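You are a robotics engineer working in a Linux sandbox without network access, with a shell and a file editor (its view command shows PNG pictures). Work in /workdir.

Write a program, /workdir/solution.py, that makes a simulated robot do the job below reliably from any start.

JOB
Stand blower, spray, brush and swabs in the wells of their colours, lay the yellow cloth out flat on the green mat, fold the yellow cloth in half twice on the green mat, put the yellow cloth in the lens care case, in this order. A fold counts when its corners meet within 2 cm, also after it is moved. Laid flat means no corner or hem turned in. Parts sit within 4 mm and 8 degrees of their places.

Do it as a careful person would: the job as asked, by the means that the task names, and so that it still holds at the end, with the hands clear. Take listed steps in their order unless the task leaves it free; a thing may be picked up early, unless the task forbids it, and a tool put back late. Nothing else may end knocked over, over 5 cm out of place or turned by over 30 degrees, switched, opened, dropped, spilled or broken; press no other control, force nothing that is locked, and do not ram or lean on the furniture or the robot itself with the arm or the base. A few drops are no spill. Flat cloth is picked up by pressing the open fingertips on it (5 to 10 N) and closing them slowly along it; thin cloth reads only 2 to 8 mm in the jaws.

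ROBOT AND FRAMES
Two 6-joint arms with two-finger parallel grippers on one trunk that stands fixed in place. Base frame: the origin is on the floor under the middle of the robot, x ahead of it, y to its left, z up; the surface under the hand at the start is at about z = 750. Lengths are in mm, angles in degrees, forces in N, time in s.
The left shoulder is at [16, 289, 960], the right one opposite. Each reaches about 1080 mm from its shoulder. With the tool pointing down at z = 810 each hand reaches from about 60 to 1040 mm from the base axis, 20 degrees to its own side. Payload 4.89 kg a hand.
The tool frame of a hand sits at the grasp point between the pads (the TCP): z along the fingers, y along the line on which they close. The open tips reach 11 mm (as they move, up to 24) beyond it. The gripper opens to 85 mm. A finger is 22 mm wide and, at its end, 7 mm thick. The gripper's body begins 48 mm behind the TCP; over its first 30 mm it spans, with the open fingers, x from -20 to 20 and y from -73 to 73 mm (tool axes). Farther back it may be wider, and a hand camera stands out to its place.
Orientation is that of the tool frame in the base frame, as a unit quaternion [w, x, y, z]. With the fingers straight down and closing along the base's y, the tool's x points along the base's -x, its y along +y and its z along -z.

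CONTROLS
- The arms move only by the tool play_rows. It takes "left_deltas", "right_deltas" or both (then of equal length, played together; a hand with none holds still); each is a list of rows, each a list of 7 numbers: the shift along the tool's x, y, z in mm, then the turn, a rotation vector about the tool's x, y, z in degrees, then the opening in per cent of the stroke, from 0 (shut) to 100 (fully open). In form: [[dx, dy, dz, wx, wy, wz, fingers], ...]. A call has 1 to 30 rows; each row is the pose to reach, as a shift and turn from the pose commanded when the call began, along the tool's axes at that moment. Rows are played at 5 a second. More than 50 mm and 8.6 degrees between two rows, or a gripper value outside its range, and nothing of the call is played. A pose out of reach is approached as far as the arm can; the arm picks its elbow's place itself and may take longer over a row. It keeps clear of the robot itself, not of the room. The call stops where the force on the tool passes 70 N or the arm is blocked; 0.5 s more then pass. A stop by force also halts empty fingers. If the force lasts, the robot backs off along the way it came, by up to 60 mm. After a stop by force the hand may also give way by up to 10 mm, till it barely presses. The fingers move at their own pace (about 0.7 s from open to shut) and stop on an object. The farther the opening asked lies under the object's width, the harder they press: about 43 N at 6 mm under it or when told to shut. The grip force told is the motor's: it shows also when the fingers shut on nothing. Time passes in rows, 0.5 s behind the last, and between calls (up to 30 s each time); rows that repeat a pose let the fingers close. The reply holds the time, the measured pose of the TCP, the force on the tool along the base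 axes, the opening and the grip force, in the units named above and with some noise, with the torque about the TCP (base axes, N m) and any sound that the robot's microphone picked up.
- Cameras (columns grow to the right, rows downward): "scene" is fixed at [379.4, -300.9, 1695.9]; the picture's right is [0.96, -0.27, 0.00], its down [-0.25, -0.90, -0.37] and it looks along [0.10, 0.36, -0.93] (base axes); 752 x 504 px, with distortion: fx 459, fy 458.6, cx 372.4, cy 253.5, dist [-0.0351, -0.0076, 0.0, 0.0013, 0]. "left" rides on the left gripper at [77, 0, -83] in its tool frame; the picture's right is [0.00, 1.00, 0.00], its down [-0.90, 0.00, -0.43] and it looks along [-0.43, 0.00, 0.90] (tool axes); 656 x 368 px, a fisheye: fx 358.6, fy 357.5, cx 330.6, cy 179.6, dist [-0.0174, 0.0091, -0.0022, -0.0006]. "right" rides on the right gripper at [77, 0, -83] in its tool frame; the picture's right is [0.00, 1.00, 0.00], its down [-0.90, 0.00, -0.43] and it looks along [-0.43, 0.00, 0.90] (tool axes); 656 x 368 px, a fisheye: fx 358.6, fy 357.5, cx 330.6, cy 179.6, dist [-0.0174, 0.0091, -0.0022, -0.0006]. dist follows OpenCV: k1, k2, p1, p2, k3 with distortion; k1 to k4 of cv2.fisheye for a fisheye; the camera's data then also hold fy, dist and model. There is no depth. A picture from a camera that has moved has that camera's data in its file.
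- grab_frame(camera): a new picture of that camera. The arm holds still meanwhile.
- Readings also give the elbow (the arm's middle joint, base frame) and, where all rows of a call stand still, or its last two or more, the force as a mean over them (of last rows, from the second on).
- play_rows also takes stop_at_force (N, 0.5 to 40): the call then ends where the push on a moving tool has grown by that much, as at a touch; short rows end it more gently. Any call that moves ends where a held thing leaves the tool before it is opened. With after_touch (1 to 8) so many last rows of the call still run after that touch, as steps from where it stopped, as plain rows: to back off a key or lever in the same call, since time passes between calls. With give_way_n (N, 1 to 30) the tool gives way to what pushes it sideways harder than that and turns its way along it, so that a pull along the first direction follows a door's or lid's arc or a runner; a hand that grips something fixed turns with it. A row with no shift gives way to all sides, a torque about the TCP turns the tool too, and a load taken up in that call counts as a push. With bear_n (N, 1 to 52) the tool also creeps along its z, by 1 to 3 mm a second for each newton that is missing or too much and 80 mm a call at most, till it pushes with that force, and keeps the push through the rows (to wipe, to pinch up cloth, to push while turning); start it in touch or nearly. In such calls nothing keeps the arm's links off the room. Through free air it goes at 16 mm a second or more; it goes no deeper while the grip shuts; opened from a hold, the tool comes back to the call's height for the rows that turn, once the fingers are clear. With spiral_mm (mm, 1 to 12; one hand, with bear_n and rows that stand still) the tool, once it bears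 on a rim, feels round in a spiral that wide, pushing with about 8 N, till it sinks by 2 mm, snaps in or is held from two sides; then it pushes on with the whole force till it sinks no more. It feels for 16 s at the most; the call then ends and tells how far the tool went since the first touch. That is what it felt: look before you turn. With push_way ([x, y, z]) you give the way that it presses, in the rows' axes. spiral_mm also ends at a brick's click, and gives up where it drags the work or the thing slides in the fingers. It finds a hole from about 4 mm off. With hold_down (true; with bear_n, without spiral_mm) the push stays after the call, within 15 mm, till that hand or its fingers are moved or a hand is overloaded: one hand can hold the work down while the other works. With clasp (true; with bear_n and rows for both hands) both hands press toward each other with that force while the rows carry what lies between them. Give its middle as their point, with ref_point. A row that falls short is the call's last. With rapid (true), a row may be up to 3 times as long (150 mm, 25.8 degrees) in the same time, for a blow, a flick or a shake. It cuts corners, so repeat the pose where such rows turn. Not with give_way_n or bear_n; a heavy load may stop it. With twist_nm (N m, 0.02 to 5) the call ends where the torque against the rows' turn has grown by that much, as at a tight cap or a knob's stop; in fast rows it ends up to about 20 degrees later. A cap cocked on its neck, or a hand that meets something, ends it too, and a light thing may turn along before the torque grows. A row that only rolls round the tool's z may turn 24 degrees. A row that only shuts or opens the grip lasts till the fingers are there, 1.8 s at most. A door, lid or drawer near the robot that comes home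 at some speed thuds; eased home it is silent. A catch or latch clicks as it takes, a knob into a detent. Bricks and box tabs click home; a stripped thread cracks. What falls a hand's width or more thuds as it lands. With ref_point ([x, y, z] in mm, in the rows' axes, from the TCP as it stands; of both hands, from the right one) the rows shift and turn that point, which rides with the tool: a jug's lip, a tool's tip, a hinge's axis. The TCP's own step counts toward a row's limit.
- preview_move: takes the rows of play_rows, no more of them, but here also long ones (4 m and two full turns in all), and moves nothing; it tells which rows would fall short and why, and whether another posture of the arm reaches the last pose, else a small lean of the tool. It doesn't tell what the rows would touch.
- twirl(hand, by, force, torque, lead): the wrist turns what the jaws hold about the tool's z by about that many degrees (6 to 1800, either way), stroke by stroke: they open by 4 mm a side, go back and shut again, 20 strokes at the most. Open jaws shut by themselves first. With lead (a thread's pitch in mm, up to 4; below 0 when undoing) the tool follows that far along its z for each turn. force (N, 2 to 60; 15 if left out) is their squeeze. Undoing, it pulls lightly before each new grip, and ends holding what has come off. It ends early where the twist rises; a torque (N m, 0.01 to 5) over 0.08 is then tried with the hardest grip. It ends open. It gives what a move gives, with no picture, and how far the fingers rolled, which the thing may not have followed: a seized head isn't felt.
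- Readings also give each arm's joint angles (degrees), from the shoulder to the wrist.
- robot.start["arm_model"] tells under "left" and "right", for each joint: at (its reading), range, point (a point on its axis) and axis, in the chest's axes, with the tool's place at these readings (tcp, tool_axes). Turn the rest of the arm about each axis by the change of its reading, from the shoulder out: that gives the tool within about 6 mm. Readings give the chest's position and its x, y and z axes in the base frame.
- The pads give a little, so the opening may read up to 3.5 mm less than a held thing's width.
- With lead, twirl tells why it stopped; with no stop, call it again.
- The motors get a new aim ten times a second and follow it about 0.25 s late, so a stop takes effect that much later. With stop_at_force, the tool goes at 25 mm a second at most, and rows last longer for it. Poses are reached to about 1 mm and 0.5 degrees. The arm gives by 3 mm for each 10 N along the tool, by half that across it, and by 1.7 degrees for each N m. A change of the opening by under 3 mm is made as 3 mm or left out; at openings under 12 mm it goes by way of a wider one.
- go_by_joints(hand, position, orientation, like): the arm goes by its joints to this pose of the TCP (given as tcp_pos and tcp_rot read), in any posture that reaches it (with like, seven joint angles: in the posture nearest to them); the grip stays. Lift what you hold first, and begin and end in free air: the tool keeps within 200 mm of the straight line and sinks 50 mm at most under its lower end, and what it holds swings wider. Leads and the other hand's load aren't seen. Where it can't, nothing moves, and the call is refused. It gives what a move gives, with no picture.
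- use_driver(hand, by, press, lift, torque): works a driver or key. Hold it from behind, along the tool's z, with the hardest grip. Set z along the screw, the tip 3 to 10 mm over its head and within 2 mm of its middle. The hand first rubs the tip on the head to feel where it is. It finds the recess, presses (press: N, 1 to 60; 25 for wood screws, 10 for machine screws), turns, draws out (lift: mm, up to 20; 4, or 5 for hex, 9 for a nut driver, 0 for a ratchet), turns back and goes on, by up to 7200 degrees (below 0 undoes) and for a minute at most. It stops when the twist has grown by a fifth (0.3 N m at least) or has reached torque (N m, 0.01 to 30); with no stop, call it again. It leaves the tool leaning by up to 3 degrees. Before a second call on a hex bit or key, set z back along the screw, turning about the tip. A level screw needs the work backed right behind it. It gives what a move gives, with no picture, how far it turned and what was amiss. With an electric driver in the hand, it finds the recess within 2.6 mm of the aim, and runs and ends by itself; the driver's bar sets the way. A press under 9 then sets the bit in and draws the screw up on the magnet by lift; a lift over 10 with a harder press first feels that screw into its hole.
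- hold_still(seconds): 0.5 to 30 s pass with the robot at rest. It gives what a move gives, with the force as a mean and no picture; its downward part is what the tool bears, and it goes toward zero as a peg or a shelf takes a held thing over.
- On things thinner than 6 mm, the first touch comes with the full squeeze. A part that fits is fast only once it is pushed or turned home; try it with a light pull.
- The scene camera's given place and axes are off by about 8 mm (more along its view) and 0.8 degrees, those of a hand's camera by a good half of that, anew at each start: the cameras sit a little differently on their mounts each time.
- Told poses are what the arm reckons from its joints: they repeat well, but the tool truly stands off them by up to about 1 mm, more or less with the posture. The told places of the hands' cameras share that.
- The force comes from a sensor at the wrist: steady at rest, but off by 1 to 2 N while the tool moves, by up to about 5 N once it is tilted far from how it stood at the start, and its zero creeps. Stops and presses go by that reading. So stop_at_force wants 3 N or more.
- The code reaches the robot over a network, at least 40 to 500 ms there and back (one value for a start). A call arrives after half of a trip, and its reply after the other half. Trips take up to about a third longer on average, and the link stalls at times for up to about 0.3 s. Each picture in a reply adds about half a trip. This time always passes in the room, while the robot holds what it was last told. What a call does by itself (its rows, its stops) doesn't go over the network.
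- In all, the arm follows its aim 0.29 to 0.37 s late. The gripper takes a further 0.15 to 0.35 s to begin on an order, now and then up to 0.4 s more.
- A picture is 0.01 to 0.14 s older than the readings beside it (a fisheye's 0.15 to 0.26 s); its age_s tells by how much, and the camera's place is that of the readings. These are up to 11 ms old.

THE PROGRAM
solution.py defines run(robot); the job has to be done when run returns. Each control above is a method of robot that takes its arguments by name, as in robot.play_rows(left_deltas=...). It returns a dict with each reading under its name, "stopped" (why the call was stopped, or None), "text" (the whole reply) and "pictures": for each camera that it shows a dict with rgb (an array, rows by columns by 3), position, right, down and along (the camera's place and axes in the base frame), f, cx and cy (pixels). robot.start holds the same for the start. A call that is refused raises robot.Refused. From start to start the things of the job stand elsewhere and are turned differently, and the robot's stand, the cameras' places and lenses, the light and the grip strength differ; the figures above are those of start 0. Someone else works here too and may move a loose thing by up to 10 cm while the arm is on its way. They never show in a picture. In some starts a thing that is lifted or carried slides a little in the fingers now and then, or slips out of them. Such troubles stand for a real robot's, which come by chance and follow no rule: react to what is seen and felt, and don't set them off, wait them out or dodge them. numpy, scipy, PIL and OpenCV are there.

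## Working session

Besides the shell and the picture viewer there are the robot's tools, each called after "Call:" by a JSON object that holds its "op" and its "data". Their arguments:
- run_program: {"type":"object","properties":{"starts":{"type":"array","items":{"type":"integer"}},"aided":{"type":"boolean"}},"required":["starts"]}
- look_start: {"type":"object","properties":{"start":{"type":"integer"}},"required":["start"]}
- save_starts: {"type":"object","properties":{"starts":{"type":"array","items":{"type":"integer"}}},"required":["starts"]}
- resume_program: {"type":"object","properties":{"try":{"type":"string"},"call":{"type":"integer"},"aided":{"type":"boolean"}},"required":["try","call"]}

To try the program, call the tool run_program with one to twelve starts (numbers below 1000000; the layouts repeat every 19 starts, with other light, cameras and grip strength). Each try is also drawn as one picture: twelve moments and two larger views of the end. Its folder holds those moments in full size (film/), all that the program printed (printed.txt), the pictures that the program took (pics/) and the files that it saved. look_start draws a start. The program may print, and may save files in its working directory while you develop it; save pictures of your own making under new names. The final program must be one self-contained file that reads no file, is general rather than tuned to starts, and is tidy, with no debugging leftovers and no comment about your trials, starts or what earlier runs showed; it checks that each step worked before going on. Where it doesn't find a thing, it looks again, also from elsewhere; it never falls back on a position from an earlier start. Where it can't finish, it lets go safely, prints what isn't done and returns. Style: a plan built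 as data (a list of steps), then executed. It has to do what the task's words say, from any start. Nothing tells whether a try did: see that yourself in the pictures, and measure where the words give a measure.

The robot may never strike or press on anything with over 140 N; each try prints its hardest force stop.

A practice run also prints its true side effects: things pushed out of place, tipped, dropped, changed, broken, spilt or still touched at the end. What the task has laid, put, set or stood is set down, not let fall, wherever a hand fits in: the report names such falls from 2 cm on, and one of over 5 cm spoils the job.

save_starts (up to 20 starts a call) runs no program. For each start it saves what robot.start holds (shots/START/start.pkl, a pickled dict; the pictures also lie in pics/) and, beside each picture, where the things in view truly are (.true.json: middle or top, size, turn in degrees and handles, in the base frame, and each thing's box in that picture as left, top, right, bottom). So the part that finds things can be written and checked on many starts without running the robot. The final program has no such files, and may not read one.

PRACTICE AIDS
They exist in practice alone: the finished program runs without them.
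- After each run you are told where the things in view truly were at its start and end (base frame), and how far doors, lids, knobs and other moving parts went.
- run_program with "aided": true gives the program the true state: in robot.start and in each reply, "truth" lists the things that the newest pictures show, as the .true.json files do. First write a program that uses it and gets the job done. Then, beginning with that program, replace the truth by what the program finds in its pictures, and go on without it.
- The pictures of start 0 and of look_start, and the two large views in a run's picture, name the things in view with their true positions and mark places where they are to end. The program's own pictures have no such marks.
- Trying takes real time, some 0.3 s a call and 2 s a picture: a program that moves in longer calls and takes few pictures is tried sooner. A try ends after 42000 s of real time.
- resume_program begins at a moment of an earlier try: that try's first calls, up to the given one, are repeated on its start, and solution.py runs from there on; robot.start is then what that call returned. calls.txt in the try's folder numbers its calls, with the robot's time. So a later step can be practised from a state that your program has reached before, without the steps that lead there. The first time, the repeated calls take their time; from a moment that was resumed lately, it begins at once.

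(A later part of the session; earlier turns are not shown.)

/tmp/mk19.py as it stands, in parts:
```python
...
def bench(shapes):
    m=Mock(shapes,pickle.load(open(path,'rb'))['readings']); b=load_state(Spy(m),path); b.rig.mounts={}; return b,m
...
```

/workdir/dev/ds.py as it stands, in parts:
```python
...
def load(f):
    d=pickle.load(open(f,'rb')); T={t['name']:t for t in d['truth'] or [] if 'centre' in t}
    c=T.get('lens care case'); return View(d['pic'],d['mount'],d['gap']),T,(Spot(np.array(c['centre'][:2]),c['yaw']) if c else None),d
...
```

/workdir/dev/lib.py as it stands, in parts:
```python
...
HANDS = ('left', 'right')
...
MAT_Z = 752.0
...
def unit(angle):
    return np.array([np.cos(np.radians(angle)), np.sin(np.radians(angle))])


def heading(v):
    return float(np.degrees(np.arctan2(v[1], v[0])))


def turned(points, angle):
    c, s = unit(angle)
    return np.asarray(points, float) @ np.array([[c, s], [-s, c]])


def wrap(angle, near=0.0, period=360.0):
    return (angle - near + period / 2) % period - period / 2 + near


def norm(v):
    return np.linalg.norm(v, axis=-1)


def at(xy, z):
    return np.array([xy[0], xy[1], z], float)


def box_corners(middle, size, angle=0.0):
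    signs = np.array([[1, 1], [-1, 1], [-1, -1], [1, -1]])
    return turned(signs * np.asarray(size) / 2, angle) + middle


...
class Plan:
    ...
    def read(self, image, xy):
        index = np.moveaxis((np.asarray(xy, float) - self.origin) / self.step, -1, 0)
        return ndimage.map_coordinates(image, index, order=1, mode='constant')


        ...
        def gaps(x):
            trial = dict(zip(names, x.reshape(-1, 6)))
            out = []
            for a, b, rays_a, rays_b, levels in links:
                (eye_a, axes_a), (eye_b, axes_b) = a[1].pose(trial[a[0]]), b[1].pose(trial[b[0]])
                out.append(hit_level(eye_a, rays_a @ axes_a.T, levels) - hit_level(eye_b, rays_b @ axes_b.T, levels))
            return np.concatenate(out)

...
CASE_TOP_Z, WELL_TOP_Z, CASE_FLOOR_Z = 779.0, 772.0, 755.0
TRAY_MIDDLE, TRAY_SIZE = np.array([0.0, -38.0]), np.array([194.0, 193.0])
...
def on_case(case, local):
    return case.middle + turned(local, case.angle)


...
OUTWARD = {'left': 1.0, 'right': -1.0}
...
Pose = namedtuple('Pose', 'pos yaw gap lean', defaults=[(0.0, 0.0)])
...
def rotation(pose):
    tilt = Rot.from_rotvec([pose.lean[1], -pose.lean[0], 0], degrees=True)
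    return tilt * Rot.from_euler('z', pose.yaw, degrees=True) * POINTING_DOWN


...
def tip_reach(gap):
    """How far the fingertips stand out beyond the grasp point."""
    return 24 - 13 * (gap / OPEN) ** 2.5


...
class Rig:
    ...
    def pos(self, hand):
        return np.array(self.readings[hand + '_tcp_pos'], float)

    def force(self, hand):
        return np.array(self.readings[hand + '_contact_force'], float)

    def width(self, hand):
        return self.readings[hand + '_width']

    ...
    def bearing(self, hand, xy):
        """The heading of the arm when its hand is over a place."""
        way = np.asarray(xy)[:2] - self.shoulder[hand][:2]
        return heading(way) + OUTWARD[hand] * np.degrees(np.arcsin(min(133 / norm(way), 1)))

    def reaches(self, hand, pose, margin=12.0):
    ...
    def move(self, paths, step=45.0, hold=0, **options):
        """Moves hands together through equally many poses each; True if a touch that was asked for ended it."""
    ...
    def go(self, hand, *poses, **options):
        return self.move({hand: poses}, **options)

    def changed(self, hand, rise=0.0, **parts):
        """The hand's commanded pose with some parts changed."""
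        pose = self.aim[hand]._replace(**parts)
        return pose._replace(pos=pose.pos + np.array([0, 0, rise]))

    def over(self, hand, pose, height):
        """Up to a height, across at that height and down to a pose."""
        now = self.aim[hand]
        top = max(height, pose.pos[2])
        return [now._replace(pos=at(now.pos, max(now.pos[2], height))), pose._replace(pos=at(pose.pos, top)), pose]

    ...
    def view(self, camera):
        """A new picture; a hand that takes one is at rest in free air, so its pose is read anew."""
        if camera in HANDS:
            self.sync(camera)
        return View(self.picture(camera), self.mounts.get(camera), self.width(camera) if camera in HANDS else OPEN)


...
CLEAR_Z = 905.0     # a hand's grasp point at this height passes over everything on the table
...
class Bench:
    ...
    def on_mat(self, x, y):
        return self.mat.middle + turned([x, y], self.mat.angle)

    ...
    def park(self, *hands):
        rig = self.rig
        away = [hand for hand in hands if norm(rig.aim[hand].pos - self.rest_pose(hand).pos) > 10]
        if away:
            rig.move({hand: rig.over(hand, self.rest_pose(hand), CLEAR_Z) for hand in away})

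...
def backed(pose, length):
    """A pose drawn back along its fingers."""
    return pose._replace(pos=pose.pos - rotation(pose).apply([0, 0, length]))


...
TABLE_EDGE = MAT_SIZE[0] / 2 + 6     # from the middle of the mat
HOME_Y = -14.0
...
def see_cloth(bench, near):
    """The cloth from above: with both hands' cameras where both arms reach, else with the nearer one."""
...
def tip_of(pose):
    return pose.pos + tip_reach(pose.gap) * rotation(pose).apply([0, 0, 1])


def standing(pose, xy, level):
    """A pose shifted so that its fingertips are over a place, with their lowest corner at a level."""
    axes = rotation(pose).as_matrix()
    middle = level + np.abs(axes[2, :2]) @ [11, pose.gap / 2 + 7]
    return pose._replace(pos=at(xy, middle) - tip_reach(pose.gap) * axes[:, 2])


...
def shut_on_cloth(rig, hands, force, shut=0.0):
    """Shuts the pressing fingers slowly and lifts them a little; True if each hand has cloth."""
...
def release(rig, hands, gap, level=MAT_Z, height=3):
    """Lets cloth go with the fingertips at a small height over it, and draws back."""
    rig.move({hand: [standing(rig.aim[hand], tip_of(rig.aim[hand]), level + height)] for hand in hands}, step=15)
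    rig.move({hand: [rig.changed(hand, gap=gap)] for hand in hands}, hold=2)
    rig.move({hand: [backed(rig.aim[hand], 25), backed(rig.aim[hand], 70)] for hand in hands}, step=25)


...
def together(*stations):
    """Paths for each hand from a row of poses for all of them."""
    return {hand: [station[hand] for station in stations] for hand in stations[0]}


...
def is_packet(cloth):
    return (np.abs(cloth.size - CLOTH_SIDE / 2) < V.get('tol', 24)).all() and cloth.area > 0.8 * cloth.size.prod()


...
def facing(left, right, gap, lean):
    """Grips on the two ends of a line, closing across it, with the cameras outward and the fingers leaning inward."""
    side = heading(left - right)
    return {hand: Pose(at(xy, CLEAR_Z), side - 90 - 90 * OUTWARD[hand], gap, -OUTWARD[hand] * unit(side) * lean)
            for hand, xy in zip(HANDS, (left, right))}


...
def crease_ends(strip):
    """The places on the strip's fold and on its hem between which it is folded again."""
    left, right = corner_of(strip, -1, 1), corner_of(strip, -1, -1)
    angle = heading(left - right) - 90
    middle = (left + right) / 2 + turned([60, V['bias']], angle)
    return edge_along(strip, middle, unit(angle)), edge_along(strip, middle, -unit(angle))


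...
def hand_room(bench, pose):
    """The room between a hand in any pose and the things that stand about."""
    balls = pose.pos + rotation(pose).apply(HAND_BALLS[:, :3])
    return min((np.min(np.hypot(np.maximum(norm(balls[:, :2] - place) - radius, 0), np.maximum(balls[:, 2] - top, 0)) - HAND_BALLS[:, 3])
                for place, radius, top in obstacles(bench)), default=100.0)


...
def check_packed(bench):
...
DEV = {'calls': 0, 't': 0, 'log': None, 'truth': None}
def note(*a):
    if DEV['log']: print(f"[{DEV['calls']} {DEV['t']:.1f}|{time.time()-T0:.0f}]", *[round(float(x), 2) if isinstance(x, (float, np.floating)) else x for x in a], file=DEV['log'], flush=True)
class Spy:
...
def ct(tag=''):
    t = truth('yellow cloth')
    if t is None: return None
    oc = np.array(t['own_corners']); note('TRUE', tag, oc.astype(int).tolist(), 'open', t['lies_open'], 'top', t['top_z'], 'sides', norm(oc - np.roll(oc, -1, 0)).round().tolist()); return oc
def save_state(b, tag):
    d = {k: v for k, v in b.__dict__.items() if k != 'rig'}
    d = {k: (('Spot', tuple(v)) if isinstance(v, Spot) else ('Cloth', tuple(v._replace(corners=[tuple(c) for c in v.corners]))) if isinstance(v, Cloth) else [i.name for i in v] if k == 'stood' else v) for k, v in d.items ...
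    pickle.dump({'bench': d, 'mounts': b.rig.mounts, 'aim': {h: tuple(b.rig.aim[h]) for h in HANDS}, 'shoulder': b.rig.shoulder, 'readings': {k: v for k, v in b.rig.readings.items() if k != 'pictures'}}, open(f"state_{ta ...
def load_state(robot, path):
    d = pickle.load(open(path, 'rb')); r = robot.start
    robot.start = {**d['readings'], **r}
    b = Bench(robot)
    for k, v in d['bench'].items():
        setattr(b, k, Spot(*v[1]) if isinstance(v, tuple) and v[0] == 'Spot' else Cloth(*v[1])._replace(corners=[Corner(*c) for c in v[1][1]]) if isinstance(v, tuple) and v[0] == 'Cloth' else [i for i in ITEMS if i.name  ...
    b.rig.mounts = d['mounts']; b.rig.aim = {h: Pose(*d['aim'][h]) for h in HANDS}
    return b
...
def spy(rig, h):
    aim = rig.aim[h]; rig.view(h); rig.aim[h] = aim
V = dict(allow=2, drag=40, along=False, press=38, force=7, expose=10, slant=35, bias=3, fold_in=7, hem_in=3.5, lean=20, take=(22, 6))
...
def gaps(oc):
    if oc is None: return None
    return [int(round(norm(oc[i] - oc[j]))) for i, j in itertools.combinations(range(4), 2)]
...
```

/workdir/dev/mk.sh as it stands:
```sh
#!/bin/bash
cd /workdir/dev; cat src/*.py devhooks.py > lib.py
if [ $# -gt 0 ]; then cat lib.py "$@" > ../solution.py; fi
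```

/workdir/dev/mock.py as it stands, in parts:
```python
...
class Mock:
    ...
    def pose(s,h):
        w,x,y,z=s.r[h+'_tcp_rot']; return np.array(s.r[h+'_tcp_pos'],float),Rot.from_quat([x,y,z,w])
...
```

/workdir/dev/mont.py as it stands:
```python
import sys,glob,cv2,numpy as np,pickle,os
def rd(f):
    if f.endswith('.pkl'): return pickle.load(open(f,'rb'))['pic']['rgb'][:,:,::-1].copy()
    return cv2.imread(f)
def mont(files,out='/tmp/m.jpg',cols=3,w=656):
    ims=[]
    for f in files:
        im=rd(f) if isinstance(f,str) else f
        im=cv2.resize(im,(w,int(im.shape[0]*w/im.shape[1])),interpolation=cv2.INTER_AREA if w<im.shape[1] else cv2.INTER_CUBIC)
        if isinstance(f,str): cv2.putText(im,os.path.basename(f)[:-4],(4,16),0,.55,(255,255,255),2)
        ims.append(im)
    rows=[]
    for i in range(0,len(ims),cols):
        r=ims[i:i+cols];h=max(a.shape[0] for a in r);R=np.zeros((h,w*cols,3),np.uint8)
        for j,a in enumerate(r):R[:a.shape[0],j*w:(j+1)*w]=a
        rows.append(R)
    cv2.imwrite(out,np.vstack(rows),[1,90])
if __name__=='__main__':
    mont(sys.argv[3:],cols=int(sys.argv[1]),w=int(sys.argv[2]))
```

```bash
cd /workdir/dev; cat > e20.py <<'E'
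def lens(oc): return np.sort(norm(oc - np.roll(oc, -1, 0))).round()
def press(rig, grips, force):
    touches = {hand: standing(grip, grip.pos, MAT_Z) for hand, grip in grips.items()}
    rig.move({hand: [backed(pose, 18), backed(pose, 6)] for hand, pose in touches.items()}, step=15, hold=1)
    rig.move({hand: [rig.aim[hand]] for hand in grips}, hold=5, bear_n=force)
def about_tips(pose, z, xy=None, **parts):
    tip = tip_of(pose); pose = pose._replace(**parts)
    return pose._replace(pos=at(tip if xy is None else xy, z) - tip_reach(pose.gap) * rotation(pose).apply([0, 0, 1]))
def drape2(bench, middle):
    rig = bench.rig; begin = {hand: rig.aim[hand] for hand in HANDS}
    left, right = (tip_of(begin[hand])[:2] for hand in HANDS); turn = heading(left - right) - 90
    def holding(xy, rise, angle):
        half = unit(angle + 90) * norm(left - right) / 2
        return {hand: about_tips(pose, MAT_Z + rise, xy + OUTWARD[hand] * half, yaw=pose.yaw + angle - turn, lean=turned(pose.lean, angle - turn)) for hand, pose in begin.items()}
    square = bench.mat.angle; end = middle + unit(square) * 44
    run = (end - bench.on_mat(-TABLE_EDGE - 24, 0)) @ unit(square); out = end - unit(square) * run
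    rig.move(together(holding((left + right) / 2, 135, turn)), step=20, hold=1); spy(rig, 'right'); note('GAPS up', gaps(ct('up')))
    rig.move(together(holding(out, 135, square)), step=25, hold=2)
    spy(rig, 'right'); spy(rig, 'left'); note('GAPS hanging', gaps(ct('hanging')))
    path = [holding(out + unit(square) * run * share, rise, square) for share, rise in ((0, 66), (0.26, 36), (0.5, 28), (0.75, 24), (1, 19))]
    rig.move(together(*path[:3]), step=15, hold=1); spy(rig, 'right'); note('GAPS comb', gaps(ct('comb')))
    rig.move(together(*path[3:]), step=15, hold=1); spy(rig, 'right'); note('GAPS held', gaps(ct('held')), [rig.width(h) for h in HANDS])
    bench.hold = tuple(standing(rig.aim['left'], tip_of(rig.aim['left']), MAT_Z + 8))
    release(rig, HANDS, 16, height=8)
    return see_cloth(bench, middle)
def fold2(b):
    rig = b.rig; more = 11 * unit(V['lean'])[0]
    fold, hem = crease_ends(b.cloth); across = unit(heading(fold - hem)); note('ENDS', fold, hem)
    grips = facing(fold - across * (V['fold_in'] + more), hem + across * (V['hem_in'] + more), V['gap'], V['lean'])
    rig.move({h: rig.over(h, backed(standing(g, g.pos, MAT_Z), 70), CLEAR_Z) for h, g in grips.items()})
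    press(rig, {'left': grips['left']}, 7); shut_on_cloth(rig, ['left'], 7); low = rig.aim['left']
    rise = V['rise']; back = 112 - np.sqrt(112 ** 2 - rise ** 2)
    rig.go('left', standing(low, tip_of(low)[:2] - across * back, MAT_Z + rise), step=10, hold=1); spy(rig, 'right'); ct('tent')
    press(rig, {'right': grips['right']}, 7)
    shut_on_cloth(rig, ['right'], 7); spy(rig, 'right'); sides = lens(ct('pinched')); note('SIDES', sides)
    if sides[3] - sides[2] > 15: return False
    rig.move({'left': [about_tips(low, MAT_Z + 42, lean=-across * (V['lean'] + V['level']))], 'right': [about_tips(rig.aim['right'], MAT_Z + 42, lean=across * (V['lean'] - V['level']))]}, step=10, hold=1)
    before = norm(rig.pos('left') - rig.pos('right'))
    rig.move({h: [rig.changed(h, pos=rig.aim[h].pos + at(across * OUTWARD[h] * 8, 0))] for h in HANDS}, step=1, stop_at_force=3)
    note('TAUT', norm(rig.pos('left') - rig.pos('right')) - before, rig.force('left'), rig.force('right'), [rig.width(h) for h in HANDS])
    rig.move({h: [rig.changed(h, pos=rig.aim[h].pos - at(across * OUTWARD[h] * 0.7, 0))] for h in HANDS}, hold=1); spy(rig, 'right'); ct('taut')
    packet = drape2(b, b.on_mat(-25, HOME_Y)); note('GAPS fold2', gaps(ct('fold2')), packet.size); save_state(b, 'packet')
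    return is_packet(packet)
def tray_path(bench, way, roll):
    tray = on_case(bench.case, TRAY_MIDDLE)
    return [standing(Pose(None, way + roll, 0.0), tray + unit(way) * ahead, CASE_FLOOR_Z + rise)
            for ahead, rise in ((-150, 195), (-150, 160), (-100, 145), (-45, 100), (15, 45), (62, 16))]
def tray_way(bench, hand):
    options = []
    for way, roll in itertools.product(bench.case.angle + np.array([45, 135]), (-90, 90)):
        way = wrap(way + roll, bench.rig.bearing(hand, bench.case.middle)) - roll
        path = tray_path(bench, way, roll)
        if all(bench.rig.reaches(hand, pose) for pose in path):
            room = min(hand_room(bench, pose) for pose in path)
            options.append((min(room, 20) - 10 * (roll > 0) - 0.02 * abs(way), way, roll))
    note('ways', np.round(options).tolist())
    return max(options)[1:]
def pack2(b):
    rig, hand = b.rig, 'left'; b.park('right'); hold = Pose(*b.hold); grip = about_tips(hold, tip_of(hold)[2], gap=28.)
    rig.go(hand, *rig.over(hand, backed(grip, 50), CLEAR_Z), hold=1); spy(rig, hand)
    rig.go(hand, grip, step=15, hold=1); spy(rig, hand)
    rig.go(hand, *[about_tips(hold, tip_of(hold)[2], gap=g) for g in (20, 13, 0)], hold=1); note('PINCH again', rig.width(hand), rig.force(hand))
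    xy, inward, lean = tip_of(hold)[:2], unit(b.mat.angle - 135), norm(hold.lean)
    def peeled(back, rise, share): return about_tips(hold, MAT_Z + rise, xy + inward * back, yaw=hold.yaw + 45 * share, lean=turned(hold.lean, 45 * share) / lean * (lean - 45 * share) if lean - 45 * share > 0 or share < 1 else (0., 0.))
    rig.go(hand, peeled(4, 35, 0.4), peeled(18, 70, 0.8), peeled(45, 115, 1), step=15, hold=1); spy(rig, hand); note('GAPS peel', gaps(ct('peel')), rig.width(hand))
    rig.go(hand, peeled(70, 195, 1), step=20, hold=1); spy(rig, hand); rig.view('scene'); note('GAPS hang', gaps(ct('hang')), rig.width(hand))
    path = tray_path(b, *tray_way(b, hand)); b.busy = hand
    rig.go(hand, path[0], step=25, hold=2); rig.go(hand, *path[1:4], step=14); spy(rig, hand); note('GAPS half', gaps(ct('half')))
    rig.go(hand, *path[4:], step=14, hold=1); spy(rig, hand); note('GAPS laid', gaps(ct('laid')), rig.force(hand)); b.busy = None
    release(rig, [hand], 20, CASE_FLOOR_Z, 12); check_packed(b)
def run(robot):
    b = load_state(Spy(robot), '/workdir/runs/025_start178/state_strip0.pkl')
    V.update(tol=30, bias=0, lean=25, gap=40., fold_in=5, hem_in=6, rise=32, level=9)
    try:
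        if fold2(b): pack2(b)
    except Exception: note(traceback.format_exc()); print('exception')
E
./mk.sh e20.py
cat > /tmp/mk20.py <<'E'
import sys; sys.argv=['x','171']; sys.path.insert(0,'/workdir/dev')
from mock import *
exec(open('/workdir/dev/e20.py').read(), lib.__dict__)
path='/workdir/runs/007_start64/state_room.pkl'
lib.locate_case=lambda bench,hand,view=None: bench.case
lib.find_case=lambda *a: None
lib.lens=lambda oc: [0,0,0,0]
m=Mock([box_corners([545,6],[128,246],35),box_corners([520,-4],[126,126],1)],pickle.load(open(path,'rb'))['readings']); b=load_state(Spy(m),path); b.rig.mounts={}
m.shapes.append(box_corners(on_case(b.case,TRAY_MIDDLE),[126,126],b.case.angle)); m.shapes.append(m.shapes[-1])
V.update(tol=30, bias=0, lean=25, gap=40., fold_in=5, hem_in=6, rise=32, level=9)
see_cloth(b,np.array([545,6.])); print(lib.fold2(b)); lib.pack2(b); print(DEV['t'])
E
python /tmp/mk20.py; grep -E "ways|TAUT" /tmp/mock_start171/log.txt; grep move /tmp/mock_start171/log.txt | sed 's/array//g; s/  */ /g' | cut -c1-150 | tail -22
```

```text
True
81.3
[17 27.9|0] TAUT 1.78 [-0.1 -0.4 -0.1] [ 0.1 -0.6 -0.6] [2.0, 2.0]
[45 65.4|1] ways [[19.0, 26.0, -90.0], [9.0, 26.0, 90.0], [11.0, 116.0, -90.0], [-2.0, -244.0, 90.0]]
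[18 29.0|0] move None {} ('left', ([598.02, 43.33, 815.8 ]), ([-0.1, -0.4, -0.1]), 2.0) ('right', ([498.6 , -26.06, 818.97]), ([ 0.1, -0.6, -0.6]), 2.
[20 30.9|0] move None {} ('left', ([598.02, 43.33, 906.9 ]), ([-0.1, -0.4, -0.1]), 2.0) ('right', ([498.6 , -26.06, 910.07]), ([ 0.1, -0.6, -0.6]), 2.
[22 34.2|0] move None {} ('left', ([364.14, 59. , 906.9 ]), ([-0.1, -0.4, -0.1]), 2.0) ('right', ([364.14, -62.23, 910.07]), ([ 0.1, -0.6, -0.6]), 2.0
[25 37.7|1] move None {} ('left', ([462.64, 59. , 799.9 ]), ([-0.1, -0.4, -0.1]), 2.0) ('right', ([462.64, -62.23, 803.07]), ([ 0.1, -0.6, -0.6]), 2.0
[27 40.2|1] move None {} ('left', ([561.14, 59. , 790.9 ]), ([-0.1, -0.4, -0.1]), 2.0) ('right', ([561.14, -62.23, 794.07]), ([ 0.1, -0.6, -0.6]), 2.0
[29 41.1|1] move None {} ('left', ([561.14, 59. , 786.05]), ([-0.1, -0.4, -0.1]), 2.0) ('right', ([561.14, -62.23, 786.1 ]), ([ 0.1, -0.6, -0.6]), 2.0
[30 42.4|1] move None {} ('left', ([561.14, 59. , 786.05]), ([-0.1, -0.4, -0.1]), 16.0) ('right', ([561.14, -62.23, 786.1 ]), ([ 0.1, -0.6, -0.6]), 16
[31 43.9|1] move None {} ('left', ([561.14, 98.15, 844.08]), ([-0.1, -0.4, -0.1]), 16.0) ('right', ([561.14, -81.53, 853.39]), ([ 0.1, -0.6, -0.6]), 1
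[32 48.8|1] move None {} ('left', ([ 459.14, 124.98, 1117. ]), ([-0.1, -0.4, -0.1]), 85.0) ('right', ([ 459.14, -135.02, 1117. ]), ([ 0.1, -0.6, -0.6]
[35 51.9|1] move None {} ('right', ([ 340., -520., 1030.]), ([ 0.1, -0.6, -0.6]), 85.0)
[36 56.6|1] move None {} ('left', ([561.14, 86.51, 826.83]), ([-0.1, -0.4, -0.1]), 27.999999999999996)
[38 58.3|1] move None {} ('left', ([561.14, 58.55, 785.38]), ([-0.1, -0.4, -0.1]), 27.999999999999996)
[40 59.8|1] move None {} ('left', ([561.14, 59. , 786.05]), ([-0.1, -0.4, -0.1]), 2.0)
[41 63.5|1] move None {} ('left', ([529.32, 13.76, 891. ]), ([-0.1, -0.4, -0.1]), 2.0)
[43 65.4|1] move None {} ('left', ([511.65, -3.91, 971. ]), ([-0.1, -0.4, -0.1]), 2.0)
[46 68.5|1] move None {} ('left', ([412.7 , 223.62, 974. ]), ([-0.1, -0.4, -0.1]), 2.0)
[47 71.8|1] move None {} ('left', ([506.94, 269.93, 879. ]), ([-0.1, -0.4, -0.1]), 2.0)
[49 74.7|1] move None {} ('left', ([602.96, 317.13, 795. ]), ([-0.1, -0.4, -0.1]), 2.0)
[51 75.6|1] move None {} ('left', ([602.96, 317.13, 791. ]), ([-0.1, -0.4, -0.1]), 2.0)
[52 76.9|1] move None {} ('left', ([602.96, 317.13, 791. ]), ([-0.1, -0.4, -0.1]), 19.999999999999996)
[53 78.2|1] move None {} ('left', ([602.96, 317.13, 861. ]), ([-0.1, -0.4, -0.1]), 19.999999999999996)
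[54 81.3|1] move None {} ('left', ([525.32, 289.78, 997. ]), ([-0.1, -0.4, -0.1]), 85.0)
```

```bash
cd /workdir; cat dev/e20.py; cat dev/mk.sh; cat dev/sh.sh
```

```text
def lens(oc): return np.sort(norm(oc - np.roll(oc, -1, 0))).round()
def press(rig, grips, force):
    touches = {hand: standing(grip, grip.pos, MAT_Z) for hand, grip in grips.items()}
    rig.move({hand: [backed(pose, 18), backed(pose, 6)] for hand, pose in touches.items()}, step=15, hold=1)
    rig.move({hand: [rig.aim[hand]] for hand in grips}, hold=5, bear_n=force)
def about_tips(pose, z, xy=None, **parts):
    tip = tip_of(pose); pose = pose._replace(**parts)
    return pose._replace(pos=at(tip if xy is None else xy, z) - tip_reach(pose.gap) * rotation(pose).apply([0, 0, 1]))
def drape2(bench, middle):
    rig = bench.rig; begin = {hand: rig.aim[hand] for hand in HANDS}
    left, right = (tip_of(begin[hand])[:2] for hand in HANDS); turn = heading(left - right) - 90
    def holding(xy, rise, angle):
        half = unit(angle + 90) * norm(left - right) / 2
        return {hand: about_tips(pose, MAT_Z + rise, xy + OUTWARD[hand] * half, yaw=pose.yaw + angle - turn, lean=turned(pose.lean, angle - turn)) for hand, pose in begin.items()}
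    square = bench.mat.angle; end = middle + unit(square) * 44
    run = (end - bench.on_mat(-TABLE_EDGE - 24, 0)) @ unit(square); out = end - unit(square) * run
    rig.move(together(holding((left + right) / 2, 135, turn)), step=20, hold=1); spy(rig, 'right'); note('GAPS up', gaps(ct('up')))
    rig.move(together(holding(out, 135, square)), step=25, hold=2)
    spy(rig, 'right'); spy(rig, 'left'); note('GAPS hanging', gaps(ct('hanging')))
    path = [holding(out + unit(square) * run * share, rise, square) for share, rise in ((0, 66), (0.26, 36), (0.5, 28), (0.75, 24), (1, 19))]
    rig.move(together(*path[:3]), step=15, hold=1); spy(rig, 'right'); note('GAPS comb', gaps(ct('comb')))
    rig.move(together(*path[3:]), step=15, hold=1); spy(rig, 'right'); note('GAPS held', gaps(ct('held')), [rig.width(h) for h in HANDS])
    bench.hold = tuple(standing(rig.aim['left'], tip_of(rig.aim['left']), MAT_Z + 8))
    release(rig, HANDS, 16, height=8)
    return see_cloth(bench, middle)
def fold2(b):
    rig = b.rig; more = 11 * unit(V['lean'])[0]
    fold, hem = crease_ends(b.cloth); across = unit(heading(fold - hem)); note('ENDS', fold, hem)
    grips = facing(fold - across * (V['fold_in'] + more), hem + across * (V['hem_in'] + more), V['gap'], V['lean'])
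    rig.move({h: rig.over(h, backed(standing(g, g.pos, MAT_Z), 70), CLEAR_Z) for h, g in grips.items()})
    press(rig, {'left': grips['left']}, 7); shut_on_cloth(rig, ['left'], 7); low = rig.aim['left']
    rise = V['rise']; back = 112 - np.sqrt(112 ** 2 - rise ** 2)
    rig.go('left', standing(low, tip_of(low)[:2] - across * back, MAT_Z + rise), step=10, hold=1); spy(rig, 'right'); ct('tent')
    press(rig, {'right': grips['right']}, 7)
    shut_on_cloth(rig, ['right'], 7); spy(rig, 'right'); sides = lens(ct('pinched')); note('SIDES', sides)
    if sides[3] - sides[2] > 15: return False
    rig.move({'left': [about_tips(low, MAT_Z + 42, lean=-across * (V['lean'] + V['level']))], 'right': [about_tips(rig.aim['right'], MAT_Z + 42, lean=across * (V['lean'] - V['level']))]}, step=10, hold=1)
    before = norm(rig.pos('left') - rig.pos('right'))
    rig.move({h: [rig.changed(h, pos=rig.aim[h].pos + at(across * OUTWARD[h] * 8, 0))] for h in HANDS}, step=1, stop_at_force=3)
    note('TAUT', norm(rig.pos('left') - rig.pos('right')) - before, rig.force('left'), rig.force('right'), [rig.width(h) for h in HANDS])
    rig.move({h: [rig.changed(h, pos=rig.aim[h].pos - at(across * OUTWARD[h] * 0.7, 0))] for h in HANDS}, hold=1); spy(rig, 'right'); ct('taut')
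    packet = drape2(b, b.on_mat(-25, HOME_Y)); note('GAPS fold2', gaps(ct('fold2')), packet.size); save_state(b, 'packet')
    return is_packet(packet)
def tray_path(bench, way, roll):
    tray = on_case(bench.case, TRAY_MIDDLE)
    return [standing(Pose(None, way + roll, 0.0), tray + unit(way) * ahead, CASE_FLOOR_Z + rise)
            for ahead, rise in ((-150, 195), (-150, 160), (-100, 145), (-45, 100), (15, 45), (62, 16))]
def tray_way(bench, hand):
    options = []
    for way, roll in itertools.product(bench.case.angle + np.array([45, 135]), (-90, 90)):
        way = wrap(way + roll, bench.rig.bearing(hand, bench.case.middle)) - roll
        path = tray_path(bench, way, roll)
        if all(bench.rig.reaches(hand, pose) for pose in path):
            room = min(hand_room(bench, pose) for pose in path)
            options.append((min(room, 20) - 10 * (roll > 0) - 0.02 * abs(way), way, roll))
    note('ways', np.round(options).tolist())
    return max(options)[1:]
def pack2(b):
    rig, hand = b.rig, 'left'; b.park('right'); hold = Pose(*b.hold); grip = about_tips(hold, tip_of(hold)[2], gap=28.)
    rig.go(hand, *rig.over(hand, backed(grip, 50), CLEAR_Z), hold=1); spy(rig, hand)
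    rig.go(hand, grip, step=15, hold=1); spy(rig, hand)
    rig.go(hand, *[about_tips(hold, tip_of(hold)[2], gap=g) for g in (20, 13, 0)], hold=1); note('PINCH again', rig.width(hand), rig.force(hand))
    xy, inward, lean = tip_of(hold)[:2], unit(b.mat.angle - 135), norm(hold.lean)
    def peeled(back, rise, share): return about_tips(hold, MAT_Z + rise, xy + inward * back, yaw=hold.yaw + 45 * share, lean=turned(hold.lean, 45 * share) / lean * (lean - 45 * share) if lean - 45 * share > 0 or share < 1 else (0., 0.))
    rig.go(hand, peeled(4, 35, 0.4), peeled(18, 70, 0.8), peeled(45, 115, 1), step=15, hold=1); spy(rig, hand); note('GAPS peel', gaps(ct('peel')), rig.width(hand))
    rig.go(hand, peeled(70, 195, 1), step=20, hold=1); spy(rig, hand); rig.view('scene'); note('GAPS hang', gaps(ct('hang')), rig.width(hand))
    path = tray_path(b, *tray_way(b, hand)); b.busy = hand
    rig.go(hand, path[0], step=25, hold=2); rig.go(hand, *path[1:4], step=14); spy(rig, hand); note('GAPS half', gaps(ct('half')))
    rig.go(hand, *path[4:], step=14, hold=1); spy(rig, hand); note('GAPS laid', gaps(ct('laid')), rig.force(hand)); b.busy = None
    release(rig, [hand], 20, CASE_FLOOR_Z, 12); check_packed(b)
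def run(robot):
    b = load_state(Spy(robot), '/workdir/runs/025_start178/state_strip0.pkl')
    V.update(tol=30, bias=0, lean=25, gap=40., fold_in=5, hem_in=6, rise=32, level=9)
    try:
        if fold2(b): pack2(b)
    except Exception: note(traceback.format_exc()); print('exception')
#!/bin/bash
cd /workdir/dev; cat src/*.py devhooks.py > lib.py
if [ $# -gt 0 ]; then cat lib.py "$@" > ../solution.py; fi
#!/bin/bash
cd /workdir/runs/$(ls /workdir/runs | tail -1); pwd; grep -E "TRUE|PINCH|SIDES|ENDS|GAPS|Error|FACE|ways|$1" log.txt | grep -v "TRUE seen" | sed 's/array//g; s/  */ /g; s/\.0\b//g' | cut -c1-190; python ../../dev/mont.py ${2:-4} ${3:-450} v*.pkl
```

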